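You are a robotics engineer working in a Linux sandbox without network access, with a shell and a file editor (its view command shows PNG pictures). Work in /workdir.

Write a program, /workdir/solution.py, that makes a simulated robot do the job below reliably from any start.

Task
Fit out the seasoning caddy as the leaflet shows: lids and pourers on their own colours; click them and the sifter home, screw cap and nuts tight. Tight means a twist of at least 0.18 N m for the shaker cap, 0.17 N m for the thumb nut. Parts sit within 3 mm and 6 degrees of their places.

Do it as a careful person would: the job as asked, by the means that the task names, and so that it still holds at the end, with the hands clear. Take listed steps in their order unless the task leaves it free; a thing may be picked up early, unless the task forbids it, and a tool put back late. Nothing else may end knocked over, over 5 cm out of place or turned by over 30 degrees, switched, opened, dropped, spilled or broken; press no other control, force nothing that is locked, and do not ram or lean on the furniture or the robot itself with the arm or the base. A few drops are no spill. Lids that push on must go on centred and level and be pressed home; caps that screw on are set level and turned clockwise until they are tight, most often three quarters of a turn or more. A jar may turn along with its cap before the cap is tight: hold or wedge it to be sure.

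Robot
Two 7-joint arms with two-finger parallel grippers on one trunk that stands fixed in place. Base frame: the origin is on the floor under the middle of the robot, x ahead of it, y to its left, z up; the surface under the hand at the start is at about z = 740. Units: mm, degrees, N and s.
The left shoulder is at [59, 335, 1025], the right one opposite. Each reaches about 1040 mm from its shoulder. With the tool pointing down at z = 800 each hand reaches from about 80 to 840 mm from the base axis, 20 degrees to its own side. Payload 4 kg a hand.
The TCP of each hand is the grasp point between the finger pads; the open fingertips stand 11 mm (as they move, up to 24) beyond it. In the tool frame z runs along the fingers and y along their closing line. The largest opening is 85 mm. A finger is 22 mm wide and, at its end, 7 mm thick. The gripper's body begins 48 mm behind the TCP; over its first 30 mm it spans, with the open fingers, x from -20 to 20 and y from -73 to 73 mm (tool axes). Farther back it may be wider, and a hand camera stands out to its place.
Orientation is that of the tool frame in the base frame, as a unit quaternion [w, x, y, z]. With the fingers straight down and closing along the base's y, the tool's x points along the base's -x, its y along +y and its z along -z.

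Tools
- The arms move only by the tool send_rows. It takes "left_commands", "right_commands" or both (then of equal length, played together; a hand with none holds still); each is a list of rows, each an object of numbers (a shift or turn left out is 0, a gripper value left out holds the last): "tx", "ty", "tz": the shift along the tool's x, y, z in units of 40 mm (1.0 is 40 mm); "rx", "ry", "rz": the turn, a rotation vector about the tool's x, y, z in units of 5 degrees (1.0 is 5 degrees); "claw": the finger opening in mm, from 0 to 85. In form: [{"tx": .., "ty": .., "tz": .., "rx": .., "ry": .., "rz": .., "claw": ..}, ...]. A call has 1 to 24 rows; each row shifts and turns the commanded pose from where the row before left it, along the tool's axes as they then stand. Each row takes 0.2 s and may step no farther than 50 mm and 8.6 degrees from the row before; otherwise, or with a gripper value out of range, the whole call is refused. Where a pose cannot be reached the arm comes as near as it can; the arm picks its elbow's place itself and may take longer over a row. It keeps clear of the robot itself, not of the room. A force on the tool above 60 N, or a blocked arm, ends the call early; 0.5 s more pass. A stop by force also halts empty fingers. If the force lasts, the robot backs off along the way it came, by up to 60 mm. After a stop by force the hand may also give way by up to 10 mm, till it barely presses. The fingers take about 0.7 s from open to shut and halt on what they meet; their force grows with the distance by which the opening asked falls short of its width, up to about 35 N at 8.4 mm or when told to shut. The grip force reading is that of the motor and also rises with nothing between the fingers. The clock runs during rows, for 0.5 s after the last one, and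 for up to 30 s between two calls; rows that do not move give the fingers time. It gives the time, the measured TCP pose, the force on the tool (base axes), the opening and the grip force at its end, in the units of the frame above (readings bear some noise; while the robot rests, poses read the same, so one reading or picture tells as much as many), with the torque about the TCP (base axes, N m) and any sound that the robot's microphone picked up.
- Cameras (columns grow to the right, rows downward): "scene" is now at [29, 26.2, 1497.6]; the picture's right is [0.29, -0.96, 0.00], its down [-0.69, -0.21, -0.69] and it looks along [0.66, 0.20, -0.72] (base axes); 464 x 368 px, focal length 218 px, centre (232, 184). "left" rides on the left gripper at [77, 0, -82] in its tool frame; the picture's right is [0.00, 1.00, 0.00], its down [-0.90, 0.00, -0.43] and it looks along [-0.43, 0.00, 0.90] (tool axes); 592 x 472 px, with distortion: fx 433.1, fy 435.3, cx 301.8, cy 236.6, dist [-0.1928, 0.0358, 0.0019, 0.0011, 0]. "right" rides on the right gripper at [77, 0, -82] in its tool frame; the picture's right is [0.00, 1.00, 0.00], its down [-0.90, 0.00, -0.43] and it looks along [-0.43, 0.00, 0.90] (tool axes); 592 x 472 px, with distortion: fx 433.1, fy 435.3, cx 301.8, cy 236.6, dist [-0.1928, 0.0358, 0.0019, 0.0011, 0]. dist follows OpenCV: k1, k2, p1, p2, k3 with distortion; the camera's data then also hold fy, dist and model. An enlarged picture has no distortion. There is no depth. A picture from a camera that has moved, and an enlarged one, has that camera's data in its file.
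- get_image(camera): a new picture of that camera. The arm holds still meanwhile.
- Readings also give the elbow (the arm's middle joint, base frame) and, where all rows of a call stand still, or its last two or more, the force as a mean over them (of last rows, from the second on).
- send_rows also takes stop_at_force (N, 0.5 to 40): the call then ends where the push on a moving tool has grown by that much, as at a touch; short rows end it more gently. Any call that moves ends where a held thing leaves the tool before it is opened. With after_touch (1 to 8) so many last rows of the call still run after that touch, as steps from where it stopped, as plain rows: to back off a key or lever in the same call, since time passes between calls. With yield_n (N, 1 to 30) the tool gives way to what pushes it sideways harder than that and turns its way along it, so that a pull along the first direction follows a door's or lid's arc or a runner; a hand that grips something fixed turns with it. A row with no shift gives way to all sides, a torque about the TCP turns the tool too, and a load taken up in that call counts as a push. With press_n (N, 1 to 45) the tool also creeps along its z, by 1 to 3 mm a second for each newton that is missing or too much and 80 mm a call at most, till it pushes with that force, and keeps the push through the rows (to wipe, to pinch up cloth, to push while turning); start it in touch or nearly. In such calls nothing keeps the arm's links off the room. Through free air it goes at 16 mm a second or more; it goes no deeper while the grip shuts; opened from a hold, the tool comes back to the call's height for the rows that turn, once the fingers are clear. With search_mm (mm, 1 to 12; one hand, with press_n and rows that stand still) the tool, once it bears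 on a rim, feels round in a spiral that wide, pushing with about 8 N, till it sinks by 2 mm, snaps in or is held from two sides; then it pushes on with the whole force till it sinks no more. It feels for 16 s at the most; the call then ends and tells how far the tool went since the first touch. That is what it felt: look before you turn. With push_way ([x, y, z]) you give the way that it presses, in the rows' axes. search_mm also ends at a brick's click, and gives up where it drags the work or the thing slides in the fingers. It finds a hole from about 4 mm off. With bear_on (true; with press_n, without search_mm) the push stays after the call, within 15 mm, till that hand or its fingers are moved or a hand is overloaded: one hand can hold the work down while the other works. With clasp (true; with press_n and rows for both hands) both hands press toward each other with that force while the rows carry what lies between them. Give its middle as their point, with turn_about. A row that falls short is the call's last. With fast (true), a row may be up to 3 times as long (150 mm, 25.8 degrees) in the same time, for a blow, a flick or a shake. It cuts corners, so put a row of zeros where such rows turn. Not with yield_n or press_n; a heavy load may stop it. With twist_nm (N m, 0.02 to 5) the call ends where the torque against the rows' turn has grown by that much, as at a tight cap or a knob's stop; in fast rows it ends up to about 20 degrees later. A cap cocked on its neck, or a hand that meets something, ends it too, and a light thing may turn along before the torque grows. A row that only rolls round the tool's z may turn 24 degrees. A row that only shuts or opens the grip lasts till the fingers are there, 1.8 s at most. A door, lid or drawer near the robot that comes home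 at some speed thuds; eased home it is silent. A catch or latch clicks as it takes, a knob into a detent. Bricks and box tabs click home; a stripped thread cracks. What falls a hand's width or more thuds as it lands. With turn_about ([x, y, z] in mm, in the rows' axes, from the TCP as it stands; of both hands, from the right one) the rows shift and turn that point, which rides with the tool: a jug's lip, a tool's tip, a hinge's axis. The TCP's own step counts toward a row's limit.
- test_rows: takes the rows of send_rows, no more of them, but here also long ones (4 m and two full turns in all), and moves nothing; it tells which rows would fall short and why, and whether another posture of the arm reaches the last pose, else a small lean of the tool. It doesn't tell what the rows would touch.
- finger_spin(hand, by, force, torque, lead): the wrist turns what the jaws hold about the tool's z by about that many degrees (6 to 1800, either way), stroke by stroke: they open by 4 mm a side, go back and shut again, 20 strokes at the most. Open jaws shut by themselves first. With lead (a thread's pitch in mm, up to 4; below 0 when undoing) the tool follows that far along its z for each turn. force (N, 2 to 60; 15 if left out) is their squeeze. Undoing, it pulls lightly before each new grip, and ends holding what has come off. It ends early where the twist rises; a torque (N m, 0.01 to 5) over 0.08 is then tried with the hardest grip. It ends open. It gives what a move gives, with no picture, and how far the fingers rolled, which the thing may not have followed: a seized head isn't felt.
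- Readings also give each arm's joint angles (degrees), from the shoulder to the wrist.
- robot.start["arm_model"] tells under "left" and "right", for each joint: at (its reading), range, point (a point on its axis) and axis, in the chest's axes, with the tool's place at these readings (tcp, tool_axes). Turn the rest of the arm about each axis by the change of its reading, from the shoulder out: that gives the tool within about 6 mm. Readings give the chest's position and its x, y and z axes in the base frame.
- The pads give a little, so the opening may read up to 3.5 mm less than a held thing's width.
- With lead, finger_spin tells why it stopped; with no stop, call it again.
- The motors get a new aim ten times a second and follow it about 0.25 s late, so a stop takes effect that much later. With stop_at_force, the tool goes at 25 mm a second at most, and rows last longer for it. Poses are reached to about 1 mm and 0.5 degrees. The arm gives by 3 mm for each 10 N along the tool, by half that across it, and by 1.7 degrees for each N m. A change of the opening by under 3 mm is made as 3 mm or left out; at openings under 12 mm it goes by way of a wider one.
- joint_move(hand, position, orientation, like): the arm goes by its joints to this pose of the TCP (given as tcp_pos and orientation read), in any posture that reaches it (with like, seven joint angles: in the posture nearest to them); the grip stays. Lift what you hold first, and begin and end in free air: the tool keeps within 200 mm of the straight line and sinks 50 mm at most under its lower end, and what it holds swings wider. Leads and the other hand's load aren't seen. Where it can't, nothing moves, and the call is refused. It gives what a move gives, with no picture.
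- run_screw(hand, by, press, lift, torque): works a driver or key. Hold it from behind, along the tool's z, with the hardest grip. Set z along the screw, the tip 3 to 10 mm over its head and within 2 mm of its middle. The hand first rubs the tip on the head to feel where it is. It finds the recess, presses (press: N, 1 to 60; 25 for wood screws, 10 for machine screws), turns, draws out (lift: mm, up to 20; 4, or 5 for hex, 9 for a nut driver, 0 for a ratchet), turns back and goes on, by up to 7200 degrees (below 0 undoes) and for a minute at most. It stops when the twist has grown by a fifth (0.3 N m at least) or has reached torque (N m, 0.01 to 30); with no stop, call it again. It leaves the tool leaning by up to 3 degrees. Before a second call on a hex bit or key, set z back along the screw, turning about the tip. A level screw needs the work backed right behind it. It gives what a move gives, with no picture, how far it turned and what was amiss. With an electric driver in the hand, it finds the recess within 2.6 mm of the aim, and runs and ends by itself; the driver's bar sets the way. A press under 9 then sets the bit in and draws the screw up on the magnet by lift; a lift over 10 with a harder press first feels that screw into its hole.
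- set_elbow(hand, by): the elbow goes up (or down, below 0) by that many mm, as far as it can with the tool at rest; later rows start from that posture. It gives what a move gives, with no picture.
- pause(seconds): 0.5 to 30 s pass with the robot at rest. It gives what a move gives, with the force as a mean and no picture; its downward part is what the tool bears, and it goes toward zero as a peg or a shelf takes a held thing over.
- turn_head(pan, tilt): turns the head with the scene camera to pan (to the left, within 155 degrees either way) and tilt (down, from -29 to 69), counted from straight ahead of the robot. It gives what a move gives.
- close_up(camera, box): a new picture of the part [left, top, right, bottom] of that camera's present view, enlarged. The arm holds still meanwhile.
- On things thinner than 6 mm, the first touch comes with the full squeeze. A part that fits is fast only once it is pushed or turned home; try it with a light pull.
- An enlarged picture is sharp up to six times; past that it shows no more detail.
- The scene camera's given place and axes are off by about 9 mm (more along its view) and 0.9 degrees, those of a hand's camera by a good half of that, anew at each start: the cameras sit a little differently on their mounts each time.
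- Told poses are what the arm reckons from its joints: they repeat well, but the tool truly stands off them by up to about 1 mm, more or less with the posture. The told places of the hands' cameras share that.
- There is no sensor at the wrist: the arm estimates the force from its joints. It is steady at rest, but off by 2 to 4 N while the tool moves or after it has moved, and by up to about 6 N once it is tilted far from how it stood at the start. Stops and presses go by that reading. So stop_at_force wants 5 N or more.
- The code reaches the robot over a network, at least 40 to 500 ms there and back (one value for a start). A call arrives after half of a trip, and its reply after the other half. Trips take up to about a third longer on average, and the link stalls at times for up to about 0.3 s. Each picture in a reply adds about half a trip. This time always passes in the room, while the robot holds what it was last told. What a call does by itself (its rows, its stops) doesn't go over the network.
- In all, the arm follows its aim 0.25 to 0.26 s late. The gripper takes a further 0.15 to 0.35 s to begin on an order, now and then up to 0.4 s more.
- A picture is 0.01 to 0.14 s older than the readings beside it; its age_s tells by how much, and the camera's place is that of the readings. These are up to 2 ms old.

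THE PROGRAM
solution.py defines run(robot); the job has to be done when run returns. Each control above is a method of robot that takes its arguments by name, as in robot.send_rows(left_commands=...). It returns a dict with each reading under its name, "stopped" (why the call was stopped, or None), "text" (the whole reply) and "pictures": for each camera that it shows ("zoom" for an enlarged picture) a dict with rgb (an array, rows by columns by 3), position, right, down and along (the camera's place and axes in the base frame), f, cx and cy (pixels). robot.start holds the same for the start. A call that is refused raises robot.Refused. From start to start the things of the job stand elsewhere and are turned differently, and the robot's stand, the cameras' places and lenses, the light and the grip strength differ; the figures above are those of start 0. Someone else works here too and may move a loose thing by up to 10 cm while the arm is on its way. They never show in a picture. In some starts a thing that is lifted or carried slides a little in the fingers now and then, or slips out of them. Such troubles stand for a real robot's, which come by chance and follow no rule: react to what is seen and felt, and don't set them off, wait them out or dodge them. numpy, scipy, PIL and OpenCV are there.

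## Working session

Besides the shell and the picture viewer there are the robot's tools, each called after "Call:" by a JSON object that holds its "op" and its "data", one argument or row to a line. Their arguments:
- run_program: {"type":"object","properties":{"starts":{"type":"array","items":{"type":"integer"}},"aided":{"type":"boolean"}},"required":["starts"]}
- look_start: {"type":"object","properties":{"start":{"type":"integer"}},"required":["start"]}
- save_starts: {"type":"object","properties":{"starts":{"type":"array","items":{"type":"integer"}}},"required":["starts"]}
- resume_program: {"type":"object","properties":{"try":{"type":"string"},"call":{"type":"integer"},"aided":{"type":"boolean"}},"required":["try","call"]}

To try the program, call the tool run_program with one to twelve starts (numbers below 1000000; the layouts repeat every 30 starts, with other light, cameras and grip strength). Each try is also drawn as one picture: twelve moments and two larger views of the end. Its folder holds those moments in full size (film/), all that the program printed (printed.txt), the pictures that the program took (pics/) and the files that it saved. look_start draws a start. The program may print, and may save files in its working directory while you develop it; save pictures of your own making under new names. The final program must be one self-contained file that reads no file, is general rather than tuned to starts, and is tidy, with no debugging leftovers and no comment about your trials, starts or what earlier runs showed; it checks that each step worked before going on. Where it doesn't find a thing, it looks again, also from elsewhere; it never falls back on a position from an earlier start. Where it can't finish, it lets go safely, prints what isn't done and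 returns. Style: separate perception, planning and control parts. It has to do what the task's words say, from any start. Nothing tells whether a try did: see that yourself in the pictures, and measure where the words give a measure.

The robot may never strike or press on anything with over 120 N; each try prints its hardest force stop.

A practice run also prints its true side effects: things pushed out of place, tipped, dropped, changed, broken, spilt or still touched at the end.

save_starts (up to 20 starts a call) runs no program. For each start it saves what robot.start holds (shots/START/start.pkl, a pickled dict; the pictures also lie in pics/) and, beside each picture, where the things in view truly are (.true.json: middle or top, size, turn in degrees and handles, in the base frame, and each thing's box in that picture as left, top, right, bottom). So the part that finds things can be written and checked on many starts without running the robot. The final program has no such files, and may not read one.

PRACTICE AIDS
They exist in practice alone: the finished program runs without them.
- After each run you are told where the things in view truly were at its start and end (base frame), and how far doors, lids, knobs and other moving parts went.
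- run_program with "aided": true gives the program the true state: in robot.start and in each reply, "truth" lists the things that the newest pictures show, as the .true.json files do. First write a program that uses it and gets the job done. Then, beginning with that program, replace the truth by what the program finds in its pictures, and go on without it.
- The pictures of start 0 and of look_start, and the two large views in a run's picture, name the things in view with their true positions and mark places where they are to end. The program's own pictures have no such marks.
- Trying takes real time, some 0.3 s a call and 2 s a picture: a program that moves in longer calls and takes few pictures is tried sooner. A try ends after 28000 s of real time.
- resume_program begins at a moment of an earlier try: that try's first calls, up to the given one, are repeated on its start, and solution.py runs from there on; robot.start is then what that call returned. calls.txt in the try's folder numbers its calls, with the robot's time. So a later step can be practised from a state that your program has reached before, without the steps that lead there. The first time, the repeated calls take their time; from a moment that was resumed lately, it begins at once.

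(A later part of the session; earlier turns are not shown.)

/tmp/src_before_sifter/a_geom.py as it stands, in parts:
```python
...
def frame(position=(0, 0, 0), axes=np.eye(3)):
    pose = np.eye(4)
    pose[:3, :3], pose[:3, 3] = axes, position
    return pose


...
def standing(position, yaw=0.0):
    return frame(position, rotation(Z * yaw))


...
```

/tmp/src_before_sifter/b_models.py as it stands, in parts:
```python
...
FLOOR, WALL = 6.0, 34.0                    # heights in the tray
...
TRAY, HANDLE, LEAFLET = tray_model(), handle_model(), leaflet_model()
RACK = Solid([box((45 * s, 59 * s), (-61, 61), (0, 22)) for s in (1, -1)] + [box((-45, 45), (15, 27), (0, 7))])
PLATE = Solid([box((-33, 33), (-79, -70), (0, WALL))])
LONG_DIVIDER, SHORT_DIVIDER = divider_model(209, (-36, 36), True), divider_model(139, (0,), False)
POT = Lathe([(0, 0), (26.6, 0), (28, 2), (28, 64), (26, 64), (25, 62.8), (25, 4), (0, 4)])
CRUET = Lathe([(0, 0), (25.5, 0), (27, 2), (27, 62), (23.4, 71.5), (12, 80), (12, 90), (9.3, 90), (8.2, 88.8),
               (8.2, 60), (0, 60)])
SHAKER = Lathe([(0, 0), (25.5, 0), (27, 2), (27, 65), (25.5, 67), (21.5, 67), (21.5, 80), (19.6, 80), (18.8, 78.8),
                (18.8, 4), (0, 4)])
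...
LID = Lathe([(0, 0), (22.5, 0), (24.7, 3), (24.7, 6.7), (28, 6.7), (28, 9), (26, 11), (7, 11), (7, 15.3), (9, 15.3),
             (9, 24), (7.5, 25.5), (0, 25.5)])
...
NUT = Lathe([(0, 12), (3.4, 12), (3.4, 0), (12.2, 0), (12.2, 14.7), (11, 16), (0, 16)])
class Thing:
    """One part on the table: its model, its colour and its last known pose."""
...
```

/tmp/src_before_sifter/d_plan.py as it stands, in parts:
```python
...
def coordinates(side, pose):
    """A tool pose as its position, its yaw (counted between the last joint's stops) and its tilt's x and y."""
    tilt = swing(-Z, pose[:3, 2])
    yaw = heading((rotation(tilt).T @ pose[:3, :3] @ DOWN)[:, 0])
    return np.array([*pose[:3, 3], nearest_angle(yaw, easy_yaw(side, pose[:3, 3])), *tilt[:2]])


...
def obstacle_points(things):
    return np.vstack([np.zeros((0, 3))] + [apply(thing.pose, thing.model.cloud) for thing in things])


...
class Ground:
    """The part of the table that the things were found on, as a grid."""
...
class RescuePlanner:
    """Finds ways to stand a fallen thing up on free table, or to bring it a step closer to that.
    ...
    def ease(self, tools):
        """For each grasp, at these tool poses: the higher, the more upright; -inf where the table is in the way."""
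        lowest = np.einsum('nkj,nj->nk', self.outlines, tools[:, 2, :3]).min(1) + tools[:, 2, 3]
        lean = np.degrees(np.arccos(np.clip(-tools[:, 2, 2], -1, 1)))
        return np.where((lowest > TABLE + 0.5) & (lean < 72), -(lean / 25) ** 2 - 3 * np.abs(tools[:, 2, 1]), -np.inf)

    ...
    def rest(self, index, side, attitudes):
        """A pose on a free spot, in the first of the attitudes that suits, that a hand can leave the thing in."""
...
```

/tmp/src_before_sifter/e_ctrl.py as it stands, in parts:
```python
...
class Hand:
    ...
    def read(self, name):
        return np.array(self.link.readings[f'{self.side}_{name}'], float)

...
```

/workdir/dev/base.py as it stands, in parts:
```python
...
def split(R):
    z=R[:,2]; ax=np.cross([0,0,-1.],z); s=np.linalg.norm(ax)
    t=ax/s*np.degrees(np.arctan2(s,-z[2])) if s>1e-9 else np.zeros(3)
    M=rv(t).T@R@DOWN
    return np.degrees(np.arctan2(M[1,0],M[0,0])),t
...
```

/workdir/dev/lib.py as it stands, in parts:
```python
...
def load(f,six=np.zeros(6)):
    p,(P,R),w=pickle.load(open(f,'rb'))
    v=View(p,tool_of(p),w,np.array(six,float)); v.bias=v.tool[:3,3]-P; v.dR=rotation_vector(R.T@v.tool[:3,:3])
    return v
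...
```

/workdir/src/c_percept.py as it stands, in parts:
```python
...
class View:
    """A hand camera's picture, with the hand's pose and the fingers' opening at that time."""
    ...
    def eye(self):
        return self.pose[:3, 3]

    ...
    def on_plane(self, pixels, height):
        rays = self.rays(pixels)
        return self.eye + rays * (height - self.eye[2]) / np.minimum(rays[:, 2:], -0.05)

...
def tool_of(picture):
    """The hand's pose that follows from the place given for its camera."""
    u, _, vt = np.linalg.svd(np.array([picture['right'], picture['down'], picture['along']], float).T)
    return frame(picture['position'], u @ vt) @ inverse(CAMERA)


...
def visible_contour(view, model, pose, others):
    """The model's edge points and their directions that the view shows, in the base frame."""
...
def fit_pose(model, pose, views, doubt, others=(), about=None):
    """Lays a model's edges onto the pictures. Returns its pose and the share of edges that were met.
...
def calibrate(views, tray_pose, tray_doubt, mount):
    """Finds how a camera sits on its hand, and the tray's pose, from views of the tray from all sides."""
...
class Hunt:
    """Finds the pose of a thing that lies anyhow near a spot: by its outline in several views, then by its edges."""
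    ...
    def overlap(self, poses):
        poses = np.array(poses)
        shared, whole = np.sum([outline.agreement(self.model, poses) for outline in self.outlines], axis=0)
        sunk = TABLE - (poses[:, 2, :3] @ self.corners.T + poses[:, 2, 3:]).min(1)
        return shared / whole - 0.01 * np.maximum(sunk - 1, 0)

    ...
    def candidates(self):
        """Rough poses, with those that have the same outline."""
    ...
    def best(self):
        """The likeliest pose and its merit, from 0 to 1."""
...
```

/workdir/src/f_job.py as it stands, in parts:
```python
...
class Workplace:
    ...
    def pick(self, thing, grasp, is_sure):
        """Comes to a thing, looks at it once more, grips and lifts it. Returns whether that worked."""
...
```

View /workdir/tmp/b.png

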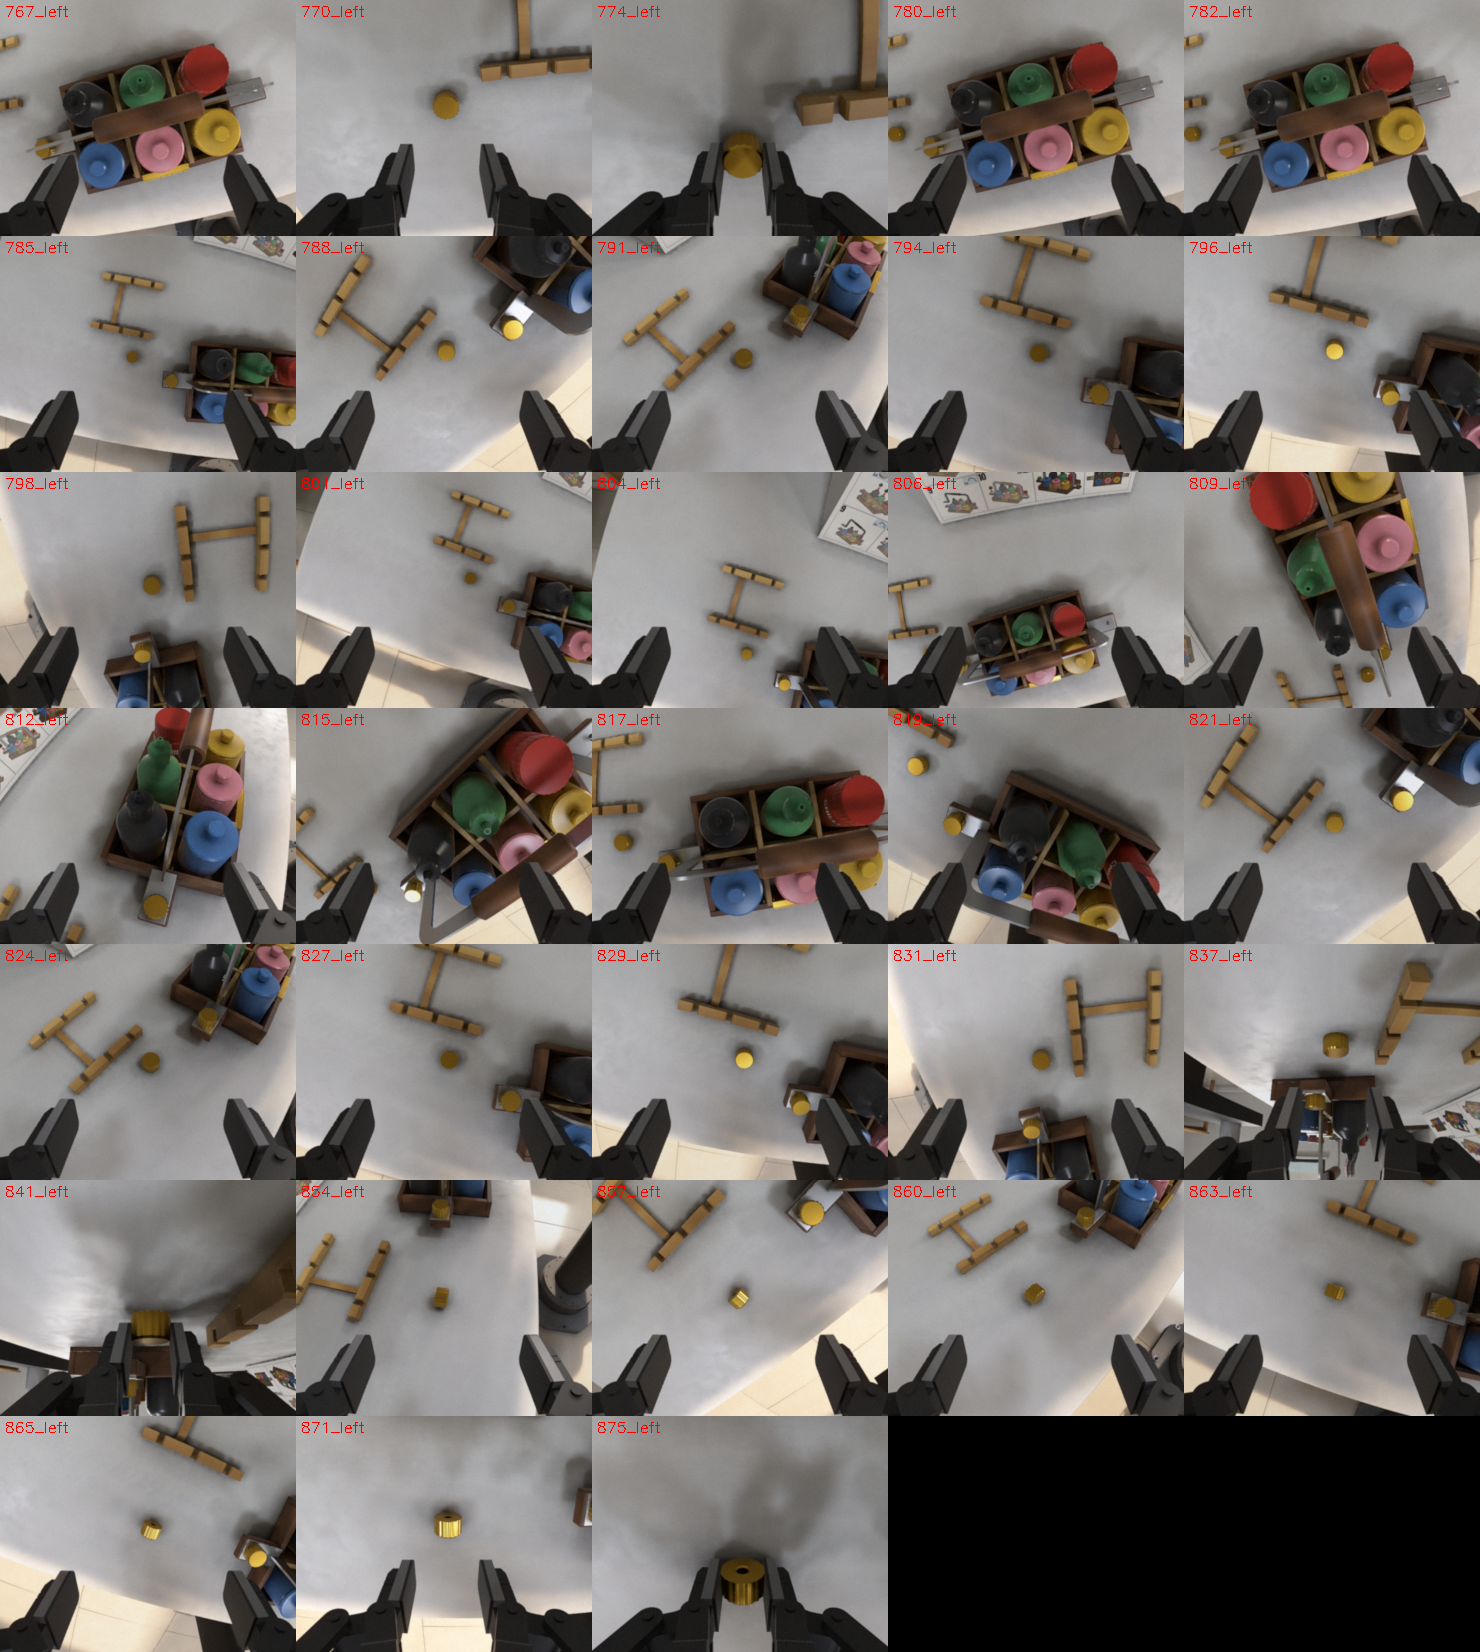

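```bash
cd /workdir && sed -n 236,499p src/d_plan.py
```

```text
# the hand, the tool's pose in the part's frame, the part's width there, the opening to come with,
# and how much less than the width the opening may read once the fingers are shut
GIVE = 3.5
Grasp = namedtuple('Grasp', 'side pose width opening give', defaults=(GIVE,))

# for each model: its width between the pads, and the least height of the fingertips over its foot
GRIPS = {POT: (56, 45), CRUET: (54, 45), SHAKER: (54, 45), POURER: (25.4, 8.5), LID: (18, 12.5), SIFTER: (43, 6),
         CAP: (51.4, 9), NUT: (24.4, 7), LONG_DIVIDER: (6, 22), SHORT_DIVIDER: (6, 22), HANDLE: (22, 99)}

# for each round model: the heights at which it can be pinched across, and its width there
WAISTS = {POT: ((20, 56), (34, 56), (48, 56)), CRUET: ((22, 54), (36, 54), (50, 54), (85, 24)),
          SHAKER: ((22, 54), (36, 54), (52, 54), (74, 43)), POURER: ((14, 25.4),), LID: ((19.6, 18), (8, 56)),
          SIFTER: ((9, 43),), CAP: ((11, 51.4),), NUT: ((8, 24.4),)}


def usual_grasps(model, lean):
    """The tool's poses, in an upright part's frame, for a grip from above with that lean."""
    width, lowest = GRIPS[model]
    if model is HANDLE:
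        ways = [rotation(X * lean * sign) @ DOWN for sign in (1, -1)]
        return [frame(Z * GRIP_HEIGHT - axes[:, 2] * (fingertip(width) - 14), axes) for axes in ways]
    ways = [pointing(0, lean * sign) for sign in ((1,) if isinstance(model, Lathe) else (1, -1))]
    height = lowest + 12 * np.cos(np.radians(lean)) + 11 * np.sin(np.radians(lean))
    spot = np.array([-22 if model is SHORT_DIVIDER else 0, 0, height])
    return [frame(spot - axes[:, 2] * (fingertip(width) - 12), axes) for axes in ways]


def plan_transfer(thing, goal, points, sides, leans):
    """The most upright and roomy way to take a standing thing to its goal.

    Returns the grasp and the goal, turned about its own axis to suit, or None if there is no way.
    """
    width = GRIPS[thing.model][0]
    yaws = [standing((0, 0, 0), yaw) for yaw in range(0, 360, 10 if isinstance(thing.model, Lathe) else 180)]

    def room(side, pose, margin):
        if not all(reaches(side, shifted(pose, Z * up)) for up in (0, 150 if thing.model is HANDLE else 100)):
            return -99
        near = points[(np.linalg.norm(points[:, :2] - pose[:2, 3], axis=1) < 160) & (points[:, 2] > pose[2, 3] - 45)]
        return min(clearance(gripper_model(width + margin), pose, near), 10) - awkwardness(side, pose) / 60

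    best, best_worth = None, -np.inf
    for lean, side in itertools.product(leans, sides):
        if best_worth > 13 - lean / 3:
            break
        for grasp in usual_grasps(thing.model, lean):
            at_pick, at_place = ([room(side, pose @ yaw @ grasp, margin) for yaw in yaws]
                                 for pose, margin in ((thing.pose, 16), (goal, 10)))
            least = min(max(at_pick), max(at_place))
            worth = least + 0.2 * (max(at_pick) + max(at_place)) - lean / 3
            if least > -2 and worth > best_worth:
                pick, place = yaws[np.argmax(at_pick)], yaws[np.argmax(at_place)]
                best, best_worth = (Grasp(side, pick @ grasp, width, width + 16), goal @ place @ inverse(pick)), worth
    return best


def plan_hold(jar, points):
    """The right hand's pose for holding a jar from the side, under its cap and over the dividers."""
    def worth(pose):
        poses = [backed_off(pose, back) for back in (0, 20, 45, 70)]
        if not all(reaches('right', at) for at in poses):
            return -99
        gaps = [clearance(gripper_model(66), at, points) for at in poses]
        return min(gaps) + 0.1 * min(gaps[2:]) + angle_between(-Z, pose[:3, 2]) / 10

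    ways = [pointing(yaw, lean) for yaw in range(190, 280, 5) for lean in (70, 75, 80)]
    best = max((frame(jar.position + Z * 60 - axes[:, 2] * 9, axes) for axes in ways), key=worth)
    return best if worth(best) > 7 else None


def plan_upright(spot, opening, points):
    """The left hand's upright pose at a spot that has the most room."""
    poses = [frame(spot, pointing(bearing('left', spot) + turn)) for turn in range(90, 271, 10)]
    return max(poses, key=lambda pose: min(clearance(gripper_model(opening), pose, points), 10)
               - awkwardness('left', pose) / 100)


def slotting(model):
    """A divider's way into its slot, in stages, as poses in the frame of its goal.

    One end goes in first and feels for its wall, so that the other is sure to clear its own.
    On its way down each end sways from side to side, to find the gap between its ribs.
    """
    def pose(along, first_height, second_height, first_sway, second_sway):
        middle = (along, (first_sway + second_sway) / 2, (first_height + second_height) / 2)
        turn = np.array([0, second_height - first_height, first_sway - second_sway]) / np.ptp(model.cloud[:, 0])
        return frame(middle, rotation(np.degrees(turn)))

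    stages, before = [], None
    for *place, sways, swings in ((-2.5, 41, 51, (0, 0), 1), (-2.5, 22, 32, (2.5, 0), 15), (1.8, 22, 32, (0, 0), 1),
                                  (3.3, 22, 22, (0, 2.5), 9), (2.9, 3, 3, (0, 0), 1), (2.9, -0.5, -0.5, (0, 0), 1)):
        between = np.linspace(before or place, place, swings + 1)[1:-1]
        swaying = [pose(*at, *np.multiply(sways, (-1) ** k)) for k, at in enumerate(between)]
        stages.append([*swaying, pose(*place, 0, 0)])
        before = place
    return stages


def pinches(model):
    """Where a part can be pinched, each as a point, the closing line and the width there."""
    if isinstance(model, Lathe):
        ends = [(way * 16 + Z * 32, Z * sign, 64) for way in circle(12) for sign in (1, -1)] if model is POT else []
        return ends + [(Z * height, way, width) for height, width in WAISTS[model] for way in circle(24)]
    if model is HANDLE:
        legs = [((111.5 * end, 0, 60), X * sign, 18) for end, sign in SIDES]
        return legs + [(Z * GRIP_HEIGHT, way, 22) for way in np.roll(circle(24), 1, axis=1)]
    places = (-80, -56, -18, 0, 18, 56, 80) if model is LONG_DIVIDER else (-58, -40, -18, 18, 40, 58)
    return [pinch for x in places for sign in (1, -1)
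            for pinch in (((x, 0, 10), Y * sign, 6), ((x, 0, 32), Y * sign, 6), ((x, 0, 21), Z * sign, 42))]


def all_grasps(model, play):
    """Grasps from all round each of a part's pinches, and their worth: the deeper and the more central, the higher."""
    give = 16.5 if model is HANDLE else GIVE               # its legs feel thinner than they look
    tie_break = (0, 2e-3, 1e-3 if model is HANDLE else -1e-3)
    turns = Rotation.from_rotvec(np.outer(range(0, 360, 15), Y), degrees=True).as_matrix()
    grasps, worth = [], []
    for point, closing, width in pinches(model):
        across = unit(np.cross(closing, np.eye(3)[np.argmin(np.abs(closing) + tie_break)]))
        ways = np.stack([across, closing, np.cross(across, closing)], 1) @ turns
        off_centre = np.linalg.norm(point - bounds(model).mean(0))
        for axes, bite in itertools.product(ways, (2, 6, 11)):
            pose = frame(point - axes[:, 2] * (fingertip(width) - bite), axes)
            grasps.append(Grasp(None, pose, width, width + play, give))
            worth.append(bite / 2 - off_centre / 12)
    return grasps, np.array(worth)


Rescue = namedtuple('Rescue', 'pick rest meeting taker', defaults=(None, None))


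class RescuePlanner:
    """Finds ways to stand a fallen thing up on free table, or to bring it a step closer to that.

    A Rescue has the grasp to pick it by and the pose to leave it in. Where one hand can't turn it
    far enough, it also has the thing's pose at which the hands meet, and the grasp of the second.
    play: by how much the fingers come wider than the thing.
    """

    def __init__(self, thing, points, ground, play):
        self.thing, self.model, self.points, self.ground, self.play = thing, thing.model, points, ground, play
        taken = np.vstack([points, obstacle_points([thing] if thing.is_upright else [])])
        reach = {'left': 740 if isinstance(self.model, Lathe) and self.model is not NUT else 660}
        self.spots = {side: ground.free_spots(taken, thing.position, {side: 700, **reach}) for side in SHOULDER}
        self.grasps, self.worth = all_grasps(self.model, play)
        self.poses = np.array([grasp.pose for grasp in self.grasps])
        outlines = {width: corners_of(self.sweep(width)) for width in {grasp.width for grasp in self.grasps}}
        self.outlines = np.array([outlines[grasp.width] for grasp in self.grasps])
        self.upright = self.ease(shifted(self.poses, Z * TABLE))
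        self.standing_rest, self.can_pick = functools.cache(self.standing_rest), functools.cache(self.can_pick)

    def sweep(self, width):
        """The hand's boxes while it shuts on something of that width."""
        return np.vstack([gripper_model(width + 1)[4:], gripper_model(width + self.play)])

    def ease(self, tools):
        """For each grasp, at these tool poses: the higher, the more upright; -inf where the table is in the way."""
        lowest = np.einsum('nkj,nj->nk', self.outlines, tools[:, 2, :3]).min(1) + tools[:, 2, 3]
        lean = np.degrees(np.arccos(np.clip(-tools[:, 2, 2], -1, 1)))
        return np.where((lowest > TABLE + 0.5) & (lean < 72), -(lean / 25) ** 2 - 3 * np.abs(tools[:, 2, 1]), -np.inf)

    def is_clear(self, grasp, pose, points):
        """Whether the hand can come to a grasp of the thing at that pose, and shut, without meeting the points."""
        tool, least = pose @ grasp.pose, self.play / 3 - 3.5
        return clearance(self.sweep(grasp.width), tool, points) > least and all(
            clearance(gripper_model(grasp.opening), backed_off(tool, back), points) > least for back in (15, 35, 60))

    def fits(self, grasp):
        """Whether a grasp touches the thing with the pads alone."""
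        cloud = self.model.cloud
        return clearance(gripper_model(grasp.width + 2), grasp.pose, cloud) > 0.3 and all(
            clearance(gripper_model(grasp.opening), backed_off(grasp.pose, back), cloud) > 1 for back in (8, 20, 40))

    def can_pick(self, index):
        return self.fits(self.grasps[index]) and self.is_clear(self.grasps[index], self.thing.pose, self.points)

    def ranked(self, ease):
        order = np.argsort(-(self.worth + ease))
        return order[np.isfinite(ease[order])]

    def picks(self, ease):
        """The grasps that the thing can be picked by, in the order of their worth with that ease."""
        first = nearest_side(self.thing.position)
        for index in self.ranked(self.ease(self.thing.pose @ self.poses) + ease):
            for side in (first, OTHER[first]):
                if can_work_at(side, self.thing.pose @ self.poses[index]) and self.can_pick(index):
                    yield index, self.grasps[index]._replace(side=side)

    def rest(self, index, side, attitudes):
        """A pose on a free spot, in the first of the attitudes that suits, that a hand can leave the thing in."""
        grasp, body = self.grasps[index], bounds(self.model)[None]
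        for axes, spot in itertools.product(attitudes, self.spots[side]):
            axes = rotation(Z * bearing(side, spot)) @ axes
            pose = frame(spot - (axes @ body[0].mean(0)) * (1, 1, 0) - Z * (self.model.cloud @ axes[2]).min(), axes)
            if (can_work_at(side, pose @ grasp.pose) and self.ground.contains(apply(pose, corners_of(body)), 25)
                    and clearance(body, pose, self.points) > 15 and self.is_clear(grasp, pose, self.points)):
                return pose
        return None

    def standing_rest(self, index, side):
        """A place to stand the thing up in, with the last joint near its middle if that can be."""
        spot = np.array([600, SHOULDER[side][1], TABLE])
        yaws = sorted(range(0, 360, 20), key=lambda yaw: awkwardness(side, standing(spot, yaw) @ self.poses[index]))
        return self.rest(index, side, [rotation(Z * yaw) for yaw in yaws])

    def stand_up(self):
        for index, grasp in itertools.islice(self.picks(self.upright), 40):
            rest = self.standing_rest(index, grasp.side)
            if rest is not None:
                yield Rescue(grasp, rest)

    def lay_down(self):
        """Ways to lay the thing on its side, with its top toward the shoulder as far as that can be."""
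        ups = unit(-self.poses[:, :3, 2] * ((1, 1, 0) if isinstance(self.model, Lathe) else Y) + 1e-6 * Y)
        lying = np.stack([np.tile(-Z, (len(ups), 1)), np.cross(ups, -Z), ups], 1)
        tools = self.poses.copy()
        tools[:, :3] = lying @ self.poses[:, :3]
        tools[:, 2, 3] += TABLE + self.model.cloud[:, 1].max()
        for yaws in ((0, -25, 25), (-60, 60, -100, 100, -140, 140, 180)):
            for index, grasp in itertools.islice(self.picks(self.ease(tools)), 30):
                rest = self.rest(index, grasp.side, [rotation(Z * yaw) @ lying[index] for yaw in yaws])
                if rest is not None:
                    yield Rescue(grasp, rest)

    def hand_over(self):
        from_above = np.where(self.poses[:, 2, 2] < -0.95, self.upright, -np.inf)
        takers = [index for index in self.ranked(from_above)[:80] if self.fits(self.grasps[index])]
        for _, grasp in itertools.islice(self.picks(0), 30):
            giver = apply(grasp.pose, np.vstack([box_points(corners, 7) for corners in self.sweep(grasp.width)]))
            for index in takers:
                taker = self.grasps[index]._replace(side=OTHER[grasp.side])
                hand = self.sweep(taker.width)
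                if all(clearance(hand, backed_off(taker.pose, back), giver) > 6 for back in (0, 25, 60)):
                    meeting, rest = self.meeting(grasp, taker), self.standing_rest(index, taker.side)
                    if meeting is not None and rest is not None:
                        yield Rescue(grasp, rest, meeting, taker)
                        break

    def meeting(self, *grasps):
        """The thing's pose in the air at which both hands reach their grasps, each from its own side."""
        left, right = (grasp.pose for grasp in sorted(grasps, key=lambda grasp: grasp.side))
        level = frame(axes=rotation(swing(right[:3, 2] - left[:3, 2], Y))) @ frame(-bounds(self.model).mean(0))
        options = []
        for roll in range(0, 360, 15):
            pose = frame((540, 0, TABLE + 200), rotation(Y * roll)) @ level
            tools = [(grasp.side, backed_off(pose @ grasp.pose, back)) for grasp in grasps for back in (0, 70)]
            if all(tool[2, 2] < 0.1 and reaches(side, tool) for side, tool in tools):
                options.append((max(awkwardness(side, tool) + 200 * tool[2, 2] for side, tool in tools), pose, tools))
        if not options:
            return None
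        _, pose, tools = min(options, key=lambda option: option[0])
        bodies = [(gripper_model(85), tool) for _, tool in tools] + [(bounds(self.model)[None], pose)]
        return shifted(pose, Z * max(lift_needed(*body, self.points, 30) for body in bodies))

    def plans(self):
        """A few plans of each kind, the simplest kind first."""
        kinds = [self.stand_up, self.lay_down, self.hand_over]
        if self.model in (LID, SIFTER, LONG_DIVIDER, SHORT_DIVIDER):
            kinds = [self.stand_up, self.hand_over, self.lay_down]
        for kind in kinds:
            yield from itertools.islice(kind(), 6)
```

```bash
cd /workdir && cat > /tmp/s.py <<'EOF'
import sys,glob,cv2,numpy as np
r,a,b=sys.argv[1],int(sys.argv[2]),int(sys.argv[3])
num=lambda f:int(f.split('/')[-1].split('_')[0])
fs=[f for f in sorted(glob.glob(f'/workdir/runs/{r}/pics/*.png'),key=num) if a<=num(f)<=b and 'scene' not in f]
ims=[]
for f in fs:
    im=cv2.imread(f)[170:370,230:375].copy(); cv2.putText(im,f.split('/')[-1][:-9],(4,16),0,0.5,(0,0,255),1); ims.append(im)
c=10
while len(ims)%c: ims.append(ims[0]*0)
cv2.imwrite('/workdir/tmp/a.png',np.vstack([np.hstack(ims[i:i+c]) for i in range(0,len(ims),c)]))
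EOF
python3 /tmp/s.py 044_start26 854 1070; sed -n '/^class Lathe/,/^class Solid/p' src/b_models.py | head -75; grep -n "def viewpoints" -A22 src/d_plan.py
```

```text
class Lathe:
    """A round part, given by its (radius, height) profile from the foot outward, up and back in."""

    def __init__(self, profile):
        self.profile = np.array(profile, float)
        step = unit(np.diff(self.profile, axis=0))
        normal = np.stack([step[:, 1], -step[:, 0]], 1)
        self.outward = unit(np.vstack([normal[:1], normal[:-1] + normal[1:], normal[-1:]]))
        self.radius, self.height = self.profile.max(0)
        rings = np.vstack([self.profile, *(line(a, b, 5) for a, b in zip(self.profile, self.profile[1:]))])
        self.cloud = np.vstack([circle(int(r * 1.5) + 1) * r + Z * z for r, z in rings])
        self.patch = self.cloud
        self.lumps = [np.vstack([circle(14) * r + Z * z for r, z in ends])
                      for ends in zip(self.profile, self.profile[1:]) if ends[1][1] - ends[0][1] > 2.2]

    def contour(self, eye):
        around = circle(int(np.clip(self.radius * 3, 24, 64)), heading(eye))
        points, tangents, probes = [], [], []
        for (r, z), (dr, dz) in zip(self.profile[1:-1], self.outward[1:-1]):
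            points.append(around * r + Z * z)
            tangents.append(np.cross(Z, around))
            probes.append(points[-1] + 0.3 * (around * dr + Z * dz))
        for (r0, z0), (r1, z1) in zip(self.profile, self.profile[1:]):
            if z1 - z0 < 3:
                continue
            cosine = (r0 + (r1 - r0) / (z1 - z0) * (eye[2] - z0)) / (np.hypot(*eye[:2]) + 1e-9)
            for side in (1, -1) if abs(cosine) < 1 else ():
                out = circle(1, heading(eye) + side * np.degrees(np.arccos(cosine)))[0]
                points.append(line(out * r0 + Z * z0, out * r1 + Z * z1, 3))
                tangents.append(np.tile(unit(points[-1][1] - points[-1][0]), (len(points[-1]), 1)))
                probes.append(points[-1] + 0.3 * out)
        seen = ~self.hides(np.vstack(probes), eye, 0)
        return np.vstack(points)[seen], np.vstack(tangents)[seen]

    def hides(self, points, eye, margin):
        profile = self.profile + self.outward * margin
        (r0, z0), (dr, dz) = profile[:-1].T, np.diff(profile, axis=0).T
        ray = eye - points
        rise = np.where(np.abs(ray[:, 2:]) < 1e-3, 1e-3, ray[:, 2:])
        t0, dt = (z0 - points[:, 2:]) / rise, dz / rise
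        start = points[:, None, :2] + t0[..., None] * ray[:, None, :2]
        drift = dt[..., None] * ray[:, None, :2]
        a = (drift ** 2).sum(-1) - dr ** 2 + 1e-9
        b = (start * drift).sum(-1) - r0 * dr
        root = b * b - a * ((start ** 2).sum(-1) - r0 ** 2)
        cut = False
        for sign in (1, -1):
            u = (sign * np.sqrt(np.abs(root)) - b) / a
            t = t0 + u * dt
            cut = cut | ((root > 0) & (u >= 0) & (u <= 1) & (t > 0) & (t < 1))
        return cut.any(1)


class Solid:
219:def viewpoints(side, spot, distance, things, count=5):
220-    """Poses from which a hand's camera sees a spot from sides that differ as much as they can."""
221-    points, hand = obstacle_points(things), gripper_model(85)
222-    poses = [camera_toward(spot, distance, pointing(bearing(side, spot) + 180 + yaw, lean))
223-             for lean in (25.5, 52, 0, 40) for yaw in (0, -35, 35, -65, 65, -100, 100)]
224-    poses = [pose for pose in poses
225-             if reaches(side, pose) and wrist_pitch(side, pose) > 12 and lift_needed(hand, pose, points) < 0]
226-    sights = [(pose @ CAMERA)[:3, 3] - spot for pose in poses]
227-    blocked = [hidden(spot + sight, spot[None] + 25 * unit(sight), things)[0] for sight in sights]
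228-    picked = [0] if poses else []
229-    while len(picked) < min(count, len(poses)):
230-        apart = [min(angle_between(sight, sights[index]) for index in picked) for sight in sights]
231-        picked.append(int(np.argmax(np.where(blocked, 0.2, 1) * apart)))
232-    return sorted((poses[index] for index in picked), key=lambda pose: coordinates(side, pose)[3])
233-
234-
235-# ====================================================================== planning: grips
236-
237-# the hand, the tool's pose in the part's frame, the part's width there, the opening to come with,
238-# and how much less than the width the opening may read once the fingers are shut
239-GIVE = 3.5
240-Grasp = namedtuple('Grasp', 'side pose width opening give', defaults=(GIVE,))
241-
```

View /workdir/tmp/a.png

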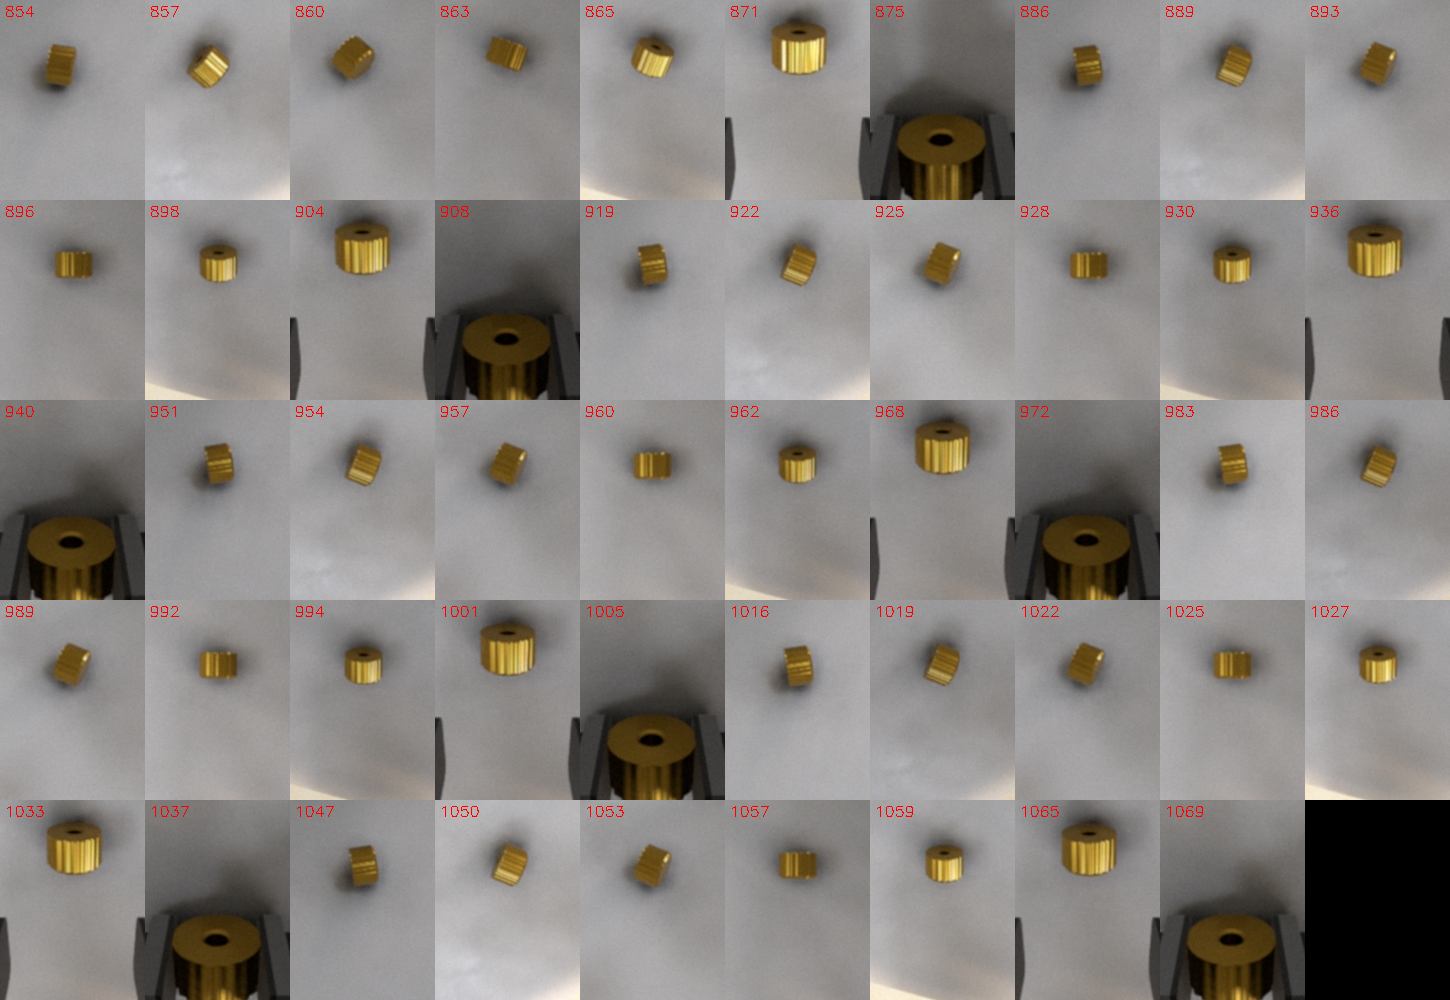

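```bash
cd /workdir && sed -n 128,142p src/b_models.py; cat > /tmp/rp.py <<'EOF'
exec(open('/workdir/dev/lib.py').read())
import json
num=lambda f:int(f.split('/')[-1].split('_')[0])
class Run:
    def __init__(s,r,start):
        s.R=f'/workdir/runs/{r}/pics/'; s.mount=np.zeros(6); s.dz=0
        fs=sorted(glob.glob(s.R+'*_left.png'),key=num)
        vs=[s(num(f)) for f in fs[2:8]]
        pose=standing((*start[:2],740),start[2]); mount=np.zeros(6)
        for _ in range(4): mount,pose,sup=calibrate(vs,pose,(5,5,0.5,0,0,1),mount)
        s.mount=mount; s.dz=740-pose[2,3]; print('cal',mount,pose[:3,3],sup)
    def __call__(s,n,op=85):
        f=s.R+f'{n:03d}_left.png'; p=json.load(open(f[:-3]+'json')); p['rgb']=cv2.imread(f)[...,::-1].copy(); return View(p,tool_of(p),op,s.mount)
def scene(x,y,yaw):
    t=Thing('tray',TRAY,'walnut'); t.pose=standing((x,y,740),yaw); out=[t]
    def add(m,c,p): o=Thing(c,m,c); o.pose=t.pose@p; out.append(o)
    add(HANDLE,'walnut',frame(Z*WALL)); add(PLATE,'brass',np.eye(4)); add(LONG_DIVIDER,'bamboo',standing(Z*FLOOR))
    for x in (-36,36): add(SHORT_DIVIDER,'bamboo',standing((x,0,FLOOR),90))
    for x,m,c in zip((-72,0,72),(CRUET,CRUET,SHAKER),('black','green','red')): add(m,c,frame((x,36.5,6)))
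    for x,c in zip((-72,0,72),('blue','pink','yellow')): add(POT,c,frame((x,-36.5,6))); add(LID,c,frame((x,-36.5,6+57.3)))
    add(NUT,'brass',frame((-150,0,37)))
    return out
class P: pass
def ground(pts):
    l=[]
    for p in pts: o=P(); o.position=np.array([*p,740.]); l.append(o)
    return Ground(l)
EOF
cat > /tmp/t3.py <<'EOF'
exec(open('/tmp/rp.py').read())
V=Run('044_start26',(578,221,-88))
known=scene(577,233,-86); r=Thing('rack',RACK,'bamboo'); r.pose=standing((698,491,740),-3); known.append(r)
G=ground([(487,8),(889,-150),(663,-196),(700,620)])
nut=Thing('nut',NUT,'brass')
for ns in ((788,791,794,796,798),(821,824,827,829,831),(854,857,860,863,865),(886,889,893,896,898)):
    vs=[V(n) for n in ns]; spot=vs[0].on_plane(np.array([[300.,236]]),760)[0]
    h=Hunt(vs,nut,known,spot); print(ns[0],h.middle)
    for pose in h.candidates():
        for _ in range(2): pose,support=fit_pose(NUT,pose,vs,(2,2,2,5,5,0),known,pose@h.centre)
        count=sum(len(visible_contour(v,NUT,pose,known)[0]) for v in vs); share=h.overlap([pose])[0]
        print('  ',pose[:3,2],pose[:3,3],count,round(support,2),round(share,2),round(count*(support-.25)*share**2,1))
    nut.pose,m=h.best(); print(' best',nut.pose[:3,2],round(m,2))
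    t=time.time(); pl=RescuePlanner(nut,obstacle_points(known),G,14)
    for k in (pl.stand_up,pl.lay_down,pl.hand_over):
        ps=list(itertools.islice(k(),2)); print('   ',k.__name__,[(p.pick.side,coordinates(p.pick.side,nut.pose@p.pick.pose)[3:].round(),coordinates(p.pick.side,p.rest@p.pick.pose).round()) for p in ps][:2])
    print('   upright-able',np.isfinite(pl.upright).sum(),'both',np.isfinite(pl.upright+pl.ease(nut.pose@pl.poses)).sum(),round(time.time()-t))
EOF
python3 /tmp/t3.py; grep -n "def can_work_at" -A8 src/d_plan.py; grep -n "def gripper_model" -A22 src/b_models.py
```

```text
                  ((166 * s, -14, 21), (166 * s, 14, 21), -Z, X * s, 1.2)]
    for s, t in SIDES:
        edges += [((35 * t * (s < 0), 78 * s, WALL), (113 * t, 78 * s, WALL), Z, Y * s, 0.8),
                  ((45 * t, 70 * s, WALL), (105 * t, 70 * s, WALL), Z, -Y * s, 0.8),
                  ((113 * s, 16 * t, WALL), (113 * s, 78 * t, WALL), Z, X * s, 0.8),
                  ((105 * s, 10 * t, WALL), (105 * s, 70 * t, WALL), Z, -X * s, 0.8),
                  ((113 * s, 16 * t, WALL), (164 * s, 16 * t, WALL), Z, Y * t, 1.2),
                  ((113 * s, 16 * t, 21), (164 * s, 16 * t, 21), -Z, Y * t, 1.2),
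                  ((113 * s, 78 * t, 2), (113 * s, 78 * t, 32), X * s, Y * t, 0.8),
                  ((35 * t, 78 * s, 0), (113 * t, 78 * s, 0), -Z, Y * s, 0.8),
                  ((113 * s, 16 * t, 0), (113 * s, 78 * t, 0), -Z, X * s, 0.8)]
    stud = Lathe([(0, WALL), (3, WALL), (3, 47), (2.2, 48), (0, 48)])
    return Solid(boxes, edges, [(stud, frame(X * STUD_X * s)) for s in (1, -1)],
                 patch=box_points(box((-113, 113), (-78, 78), (0, WALL))))

cal [ 0.    2.01 -4.46  0.18 -0.16 -0.14] [579.35 220.36 740.58] 0.7249545678251922
788 [597.47 463.49 747.95]
   [-0.36 -0.87 -0.33] [600.7  470.16 751.19] 576 0.31 0.75 20.9
   [0.5  0.85 0.17] [594.09 457.11 747.39] 431 0.31 0.78 16.2
   [ 0.96  0.23 -0.16] [590.73 462.62 748.69] 502 0.28 0.74 9.5
   [0.5  0.84 0.19] [594.03 457.16 747.23] 444 0.31 0.78 17.3
   [-0.37 -0.87 -0.33] [600.73 470.17 751.16] 576 0.31 0.75 20.4
   [-0.86 -0.36 -0.37] [603.9  466.64 751.  ] 574 0.33 0.75 27.4
 best [0.93 0.17 0.31] 0.26
    stand_up []
    lay_down [('left', array([190.,   1.,  -3.]), array([534., 506., 770.,  45.,  11., -11.])), ('left', array([190.,   3., -18.]), array([537., 509., 770.,  45.,  -0.,  -0.]))]
    hand_over []
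   upright-able 144 both 5 7
821 [597.53 463.52 747.64]
   [-0.39 -0.87 -0.31] [600.81 469.96 750.44] 578 0.31 0.75 19.8
   [0.35 0.9  0.25] [594.65 455.33 743.22] 450 0.34 0.71 19.5
   [-0.94  0.31 -0.14] [605.71 462.51 752.65] 560 0.28 0.78 9.8
   [0.26 0.95 0.17] [595.2  454.71 743.78] 480 0.35 0.72 24.9
   [-0.4  -0.86 -0.31] [600.75 469.98 750.46] 578 0.31 0.76 19.3
   [ 0.97 -0.24 -0.03] [586.09 466.29 743.9 ] 534 0.35 0.58 19.1
 best [0.26 0.95 0.18] 0.25
    stand_up []
    lay_down [('left', array([255.,  10.,  -3.]), array([537., 509., 765.,  45.,  -0.,  -0.])), ('left', array([255.,  10.,  -3.]), array([537., 509., 770.,  45.,  -0.,  -0.]))]
    hand_over []
   upright-able 144 both 2 9
854 [543.36 510.73 753.33]
   [ 1.   -0.03  0.  ] [534.45 509.46 752.77] 538 0.58 0.74 96.3
   [-1.   -0.01 -0.01] [549.96 509.41 752.65] 491 0.65 0.75 109.7
   [ 1.   -0.02 -0.  ] [534.46 509.44 752.71] 538 0.58 0.74 96.2
   [-1.   -0.01 -0.01] [549.95 509.41 752.63] 496 0.65 0.75 112.4
   [ 1.   -0.02  0.  ] [534.45 509.43 752.79] 538 0.58 0.74 95.9
   [-1.   -0.01 -0.01] [549.98 509.41 752.65] 491 0.65 0.75 110.6
 best [-1.   -0.01  0.  ] 0.49
    stand_up []
    lay_down [('left', array([180.,  -0.,  -0.]), array([537., 509., 765., 200.,  -0.,  -0.])), ('left', array([180.,  -0.,  -0.]), array([537., 509., 770., 200.,  -0.,  -0.]))]
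    hand_over []
   upright-able 144 both 1 5
886 [536.6  506.89 750.78]
   [ 0.93  0.37 -0.03] [529.03 502.62 751.82] 502 0.56 0.76 90.2
   [ 0.93  0.37 -0.03] [529.03 502.61 751.78] 504 0.57 0.76 92.3
   [-0.94 -0.34  0.02] [543.47 508.21 752.28] 532 0.61 0.76 110.8
   [-0.94 -0.34  0.02] [543.48 508.21 752.3 ] 532 0.61 0.76 111.3
   [-0.94 -0.34  0.02] [543.48 508.19 752.25] 532 0.61 0.76 111.7
   [ 0.93  0.37 -0.03] [529.03 502.61 751.79] 502 0.56 0.76 90.4
 best [-0.94 -0.34 -0.  ] 0.46
    stand_up []
    lay_down [('left', array([200.,   0.,  -0.]), array([537., 509., 765., 200.,  -0.,  -0.])), ('left', array([200.,   0.,  -0.]), array([537., 509., 770., 200.,  -0.,  -0.]))]
    hand_over []
   upright-able 144 both 1 4
71:def can_work_at(side, pose):
72-    """Whether a hand can come to a pose along its fingers, and lift something from there."""
73-    return all(reaches(side, at) for at in (pose, backed_off(pose, 70), shifted(pose, Z * 90)))
74-
75-
76-def paced(waypoints, step, turn_step):
77-    """Coordinates at an even pace through waypoints, without the first."""
78-    change = np.diff(waypoints, axis=0)
79-    turn = np.abs(change[:, 3]) + np.linalg.norm(change[:, 4:], axis=1)
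191:def gripper_model(opening):
192-    """The hand as boxes in its tool frame: body, wrist and camera first, then the fingers."""
193-    tip, half = fingertip(opening), opening / 2
194-    boxes = [box((-20, 20), (-45, 45), (-85, -48)), box((-40, 40), (-40, 40), (-150, -85)),
195-             box((-47, 47), (-47, 47), (-330, -150)), box((40, 102), (-25, 25), (-110, -65))]
196-    for s in (1, -1):
197-        boxes += [box((-11, 11), (half * s, (half + 9) * s), (tip - 14, tip)),
198-                  box((-11, 11), (half * s, (half + 15) * s), (tip - 38, tip - 14)),
199-                  box((-14, 14), (half * s, (half + 24) * s), (tip - 46, tip - 38)),
200-                  box((-20, 20), (max(half - 8, 0) * s, max(half + 32, 45) * s), (-80, tip - 46))]
201-    return np.array(boxes)
202-
203-
204-def bounds(model):
205-    return np.array([model.cloud.min(0), model.cloud.max(0)])
206-
207-
208-def fingertip(opening):
209-    """How far the fingertips stand beyond the TCP."""
210-    return float(np.sqrt(57.5 ** 2 - (opening / 2 - 5.7) ** 2) - 33)
211-
212-
213-TRAY, HANDLE, LEAFLET = tray_model(), handle_model(), leaflet_model()
```

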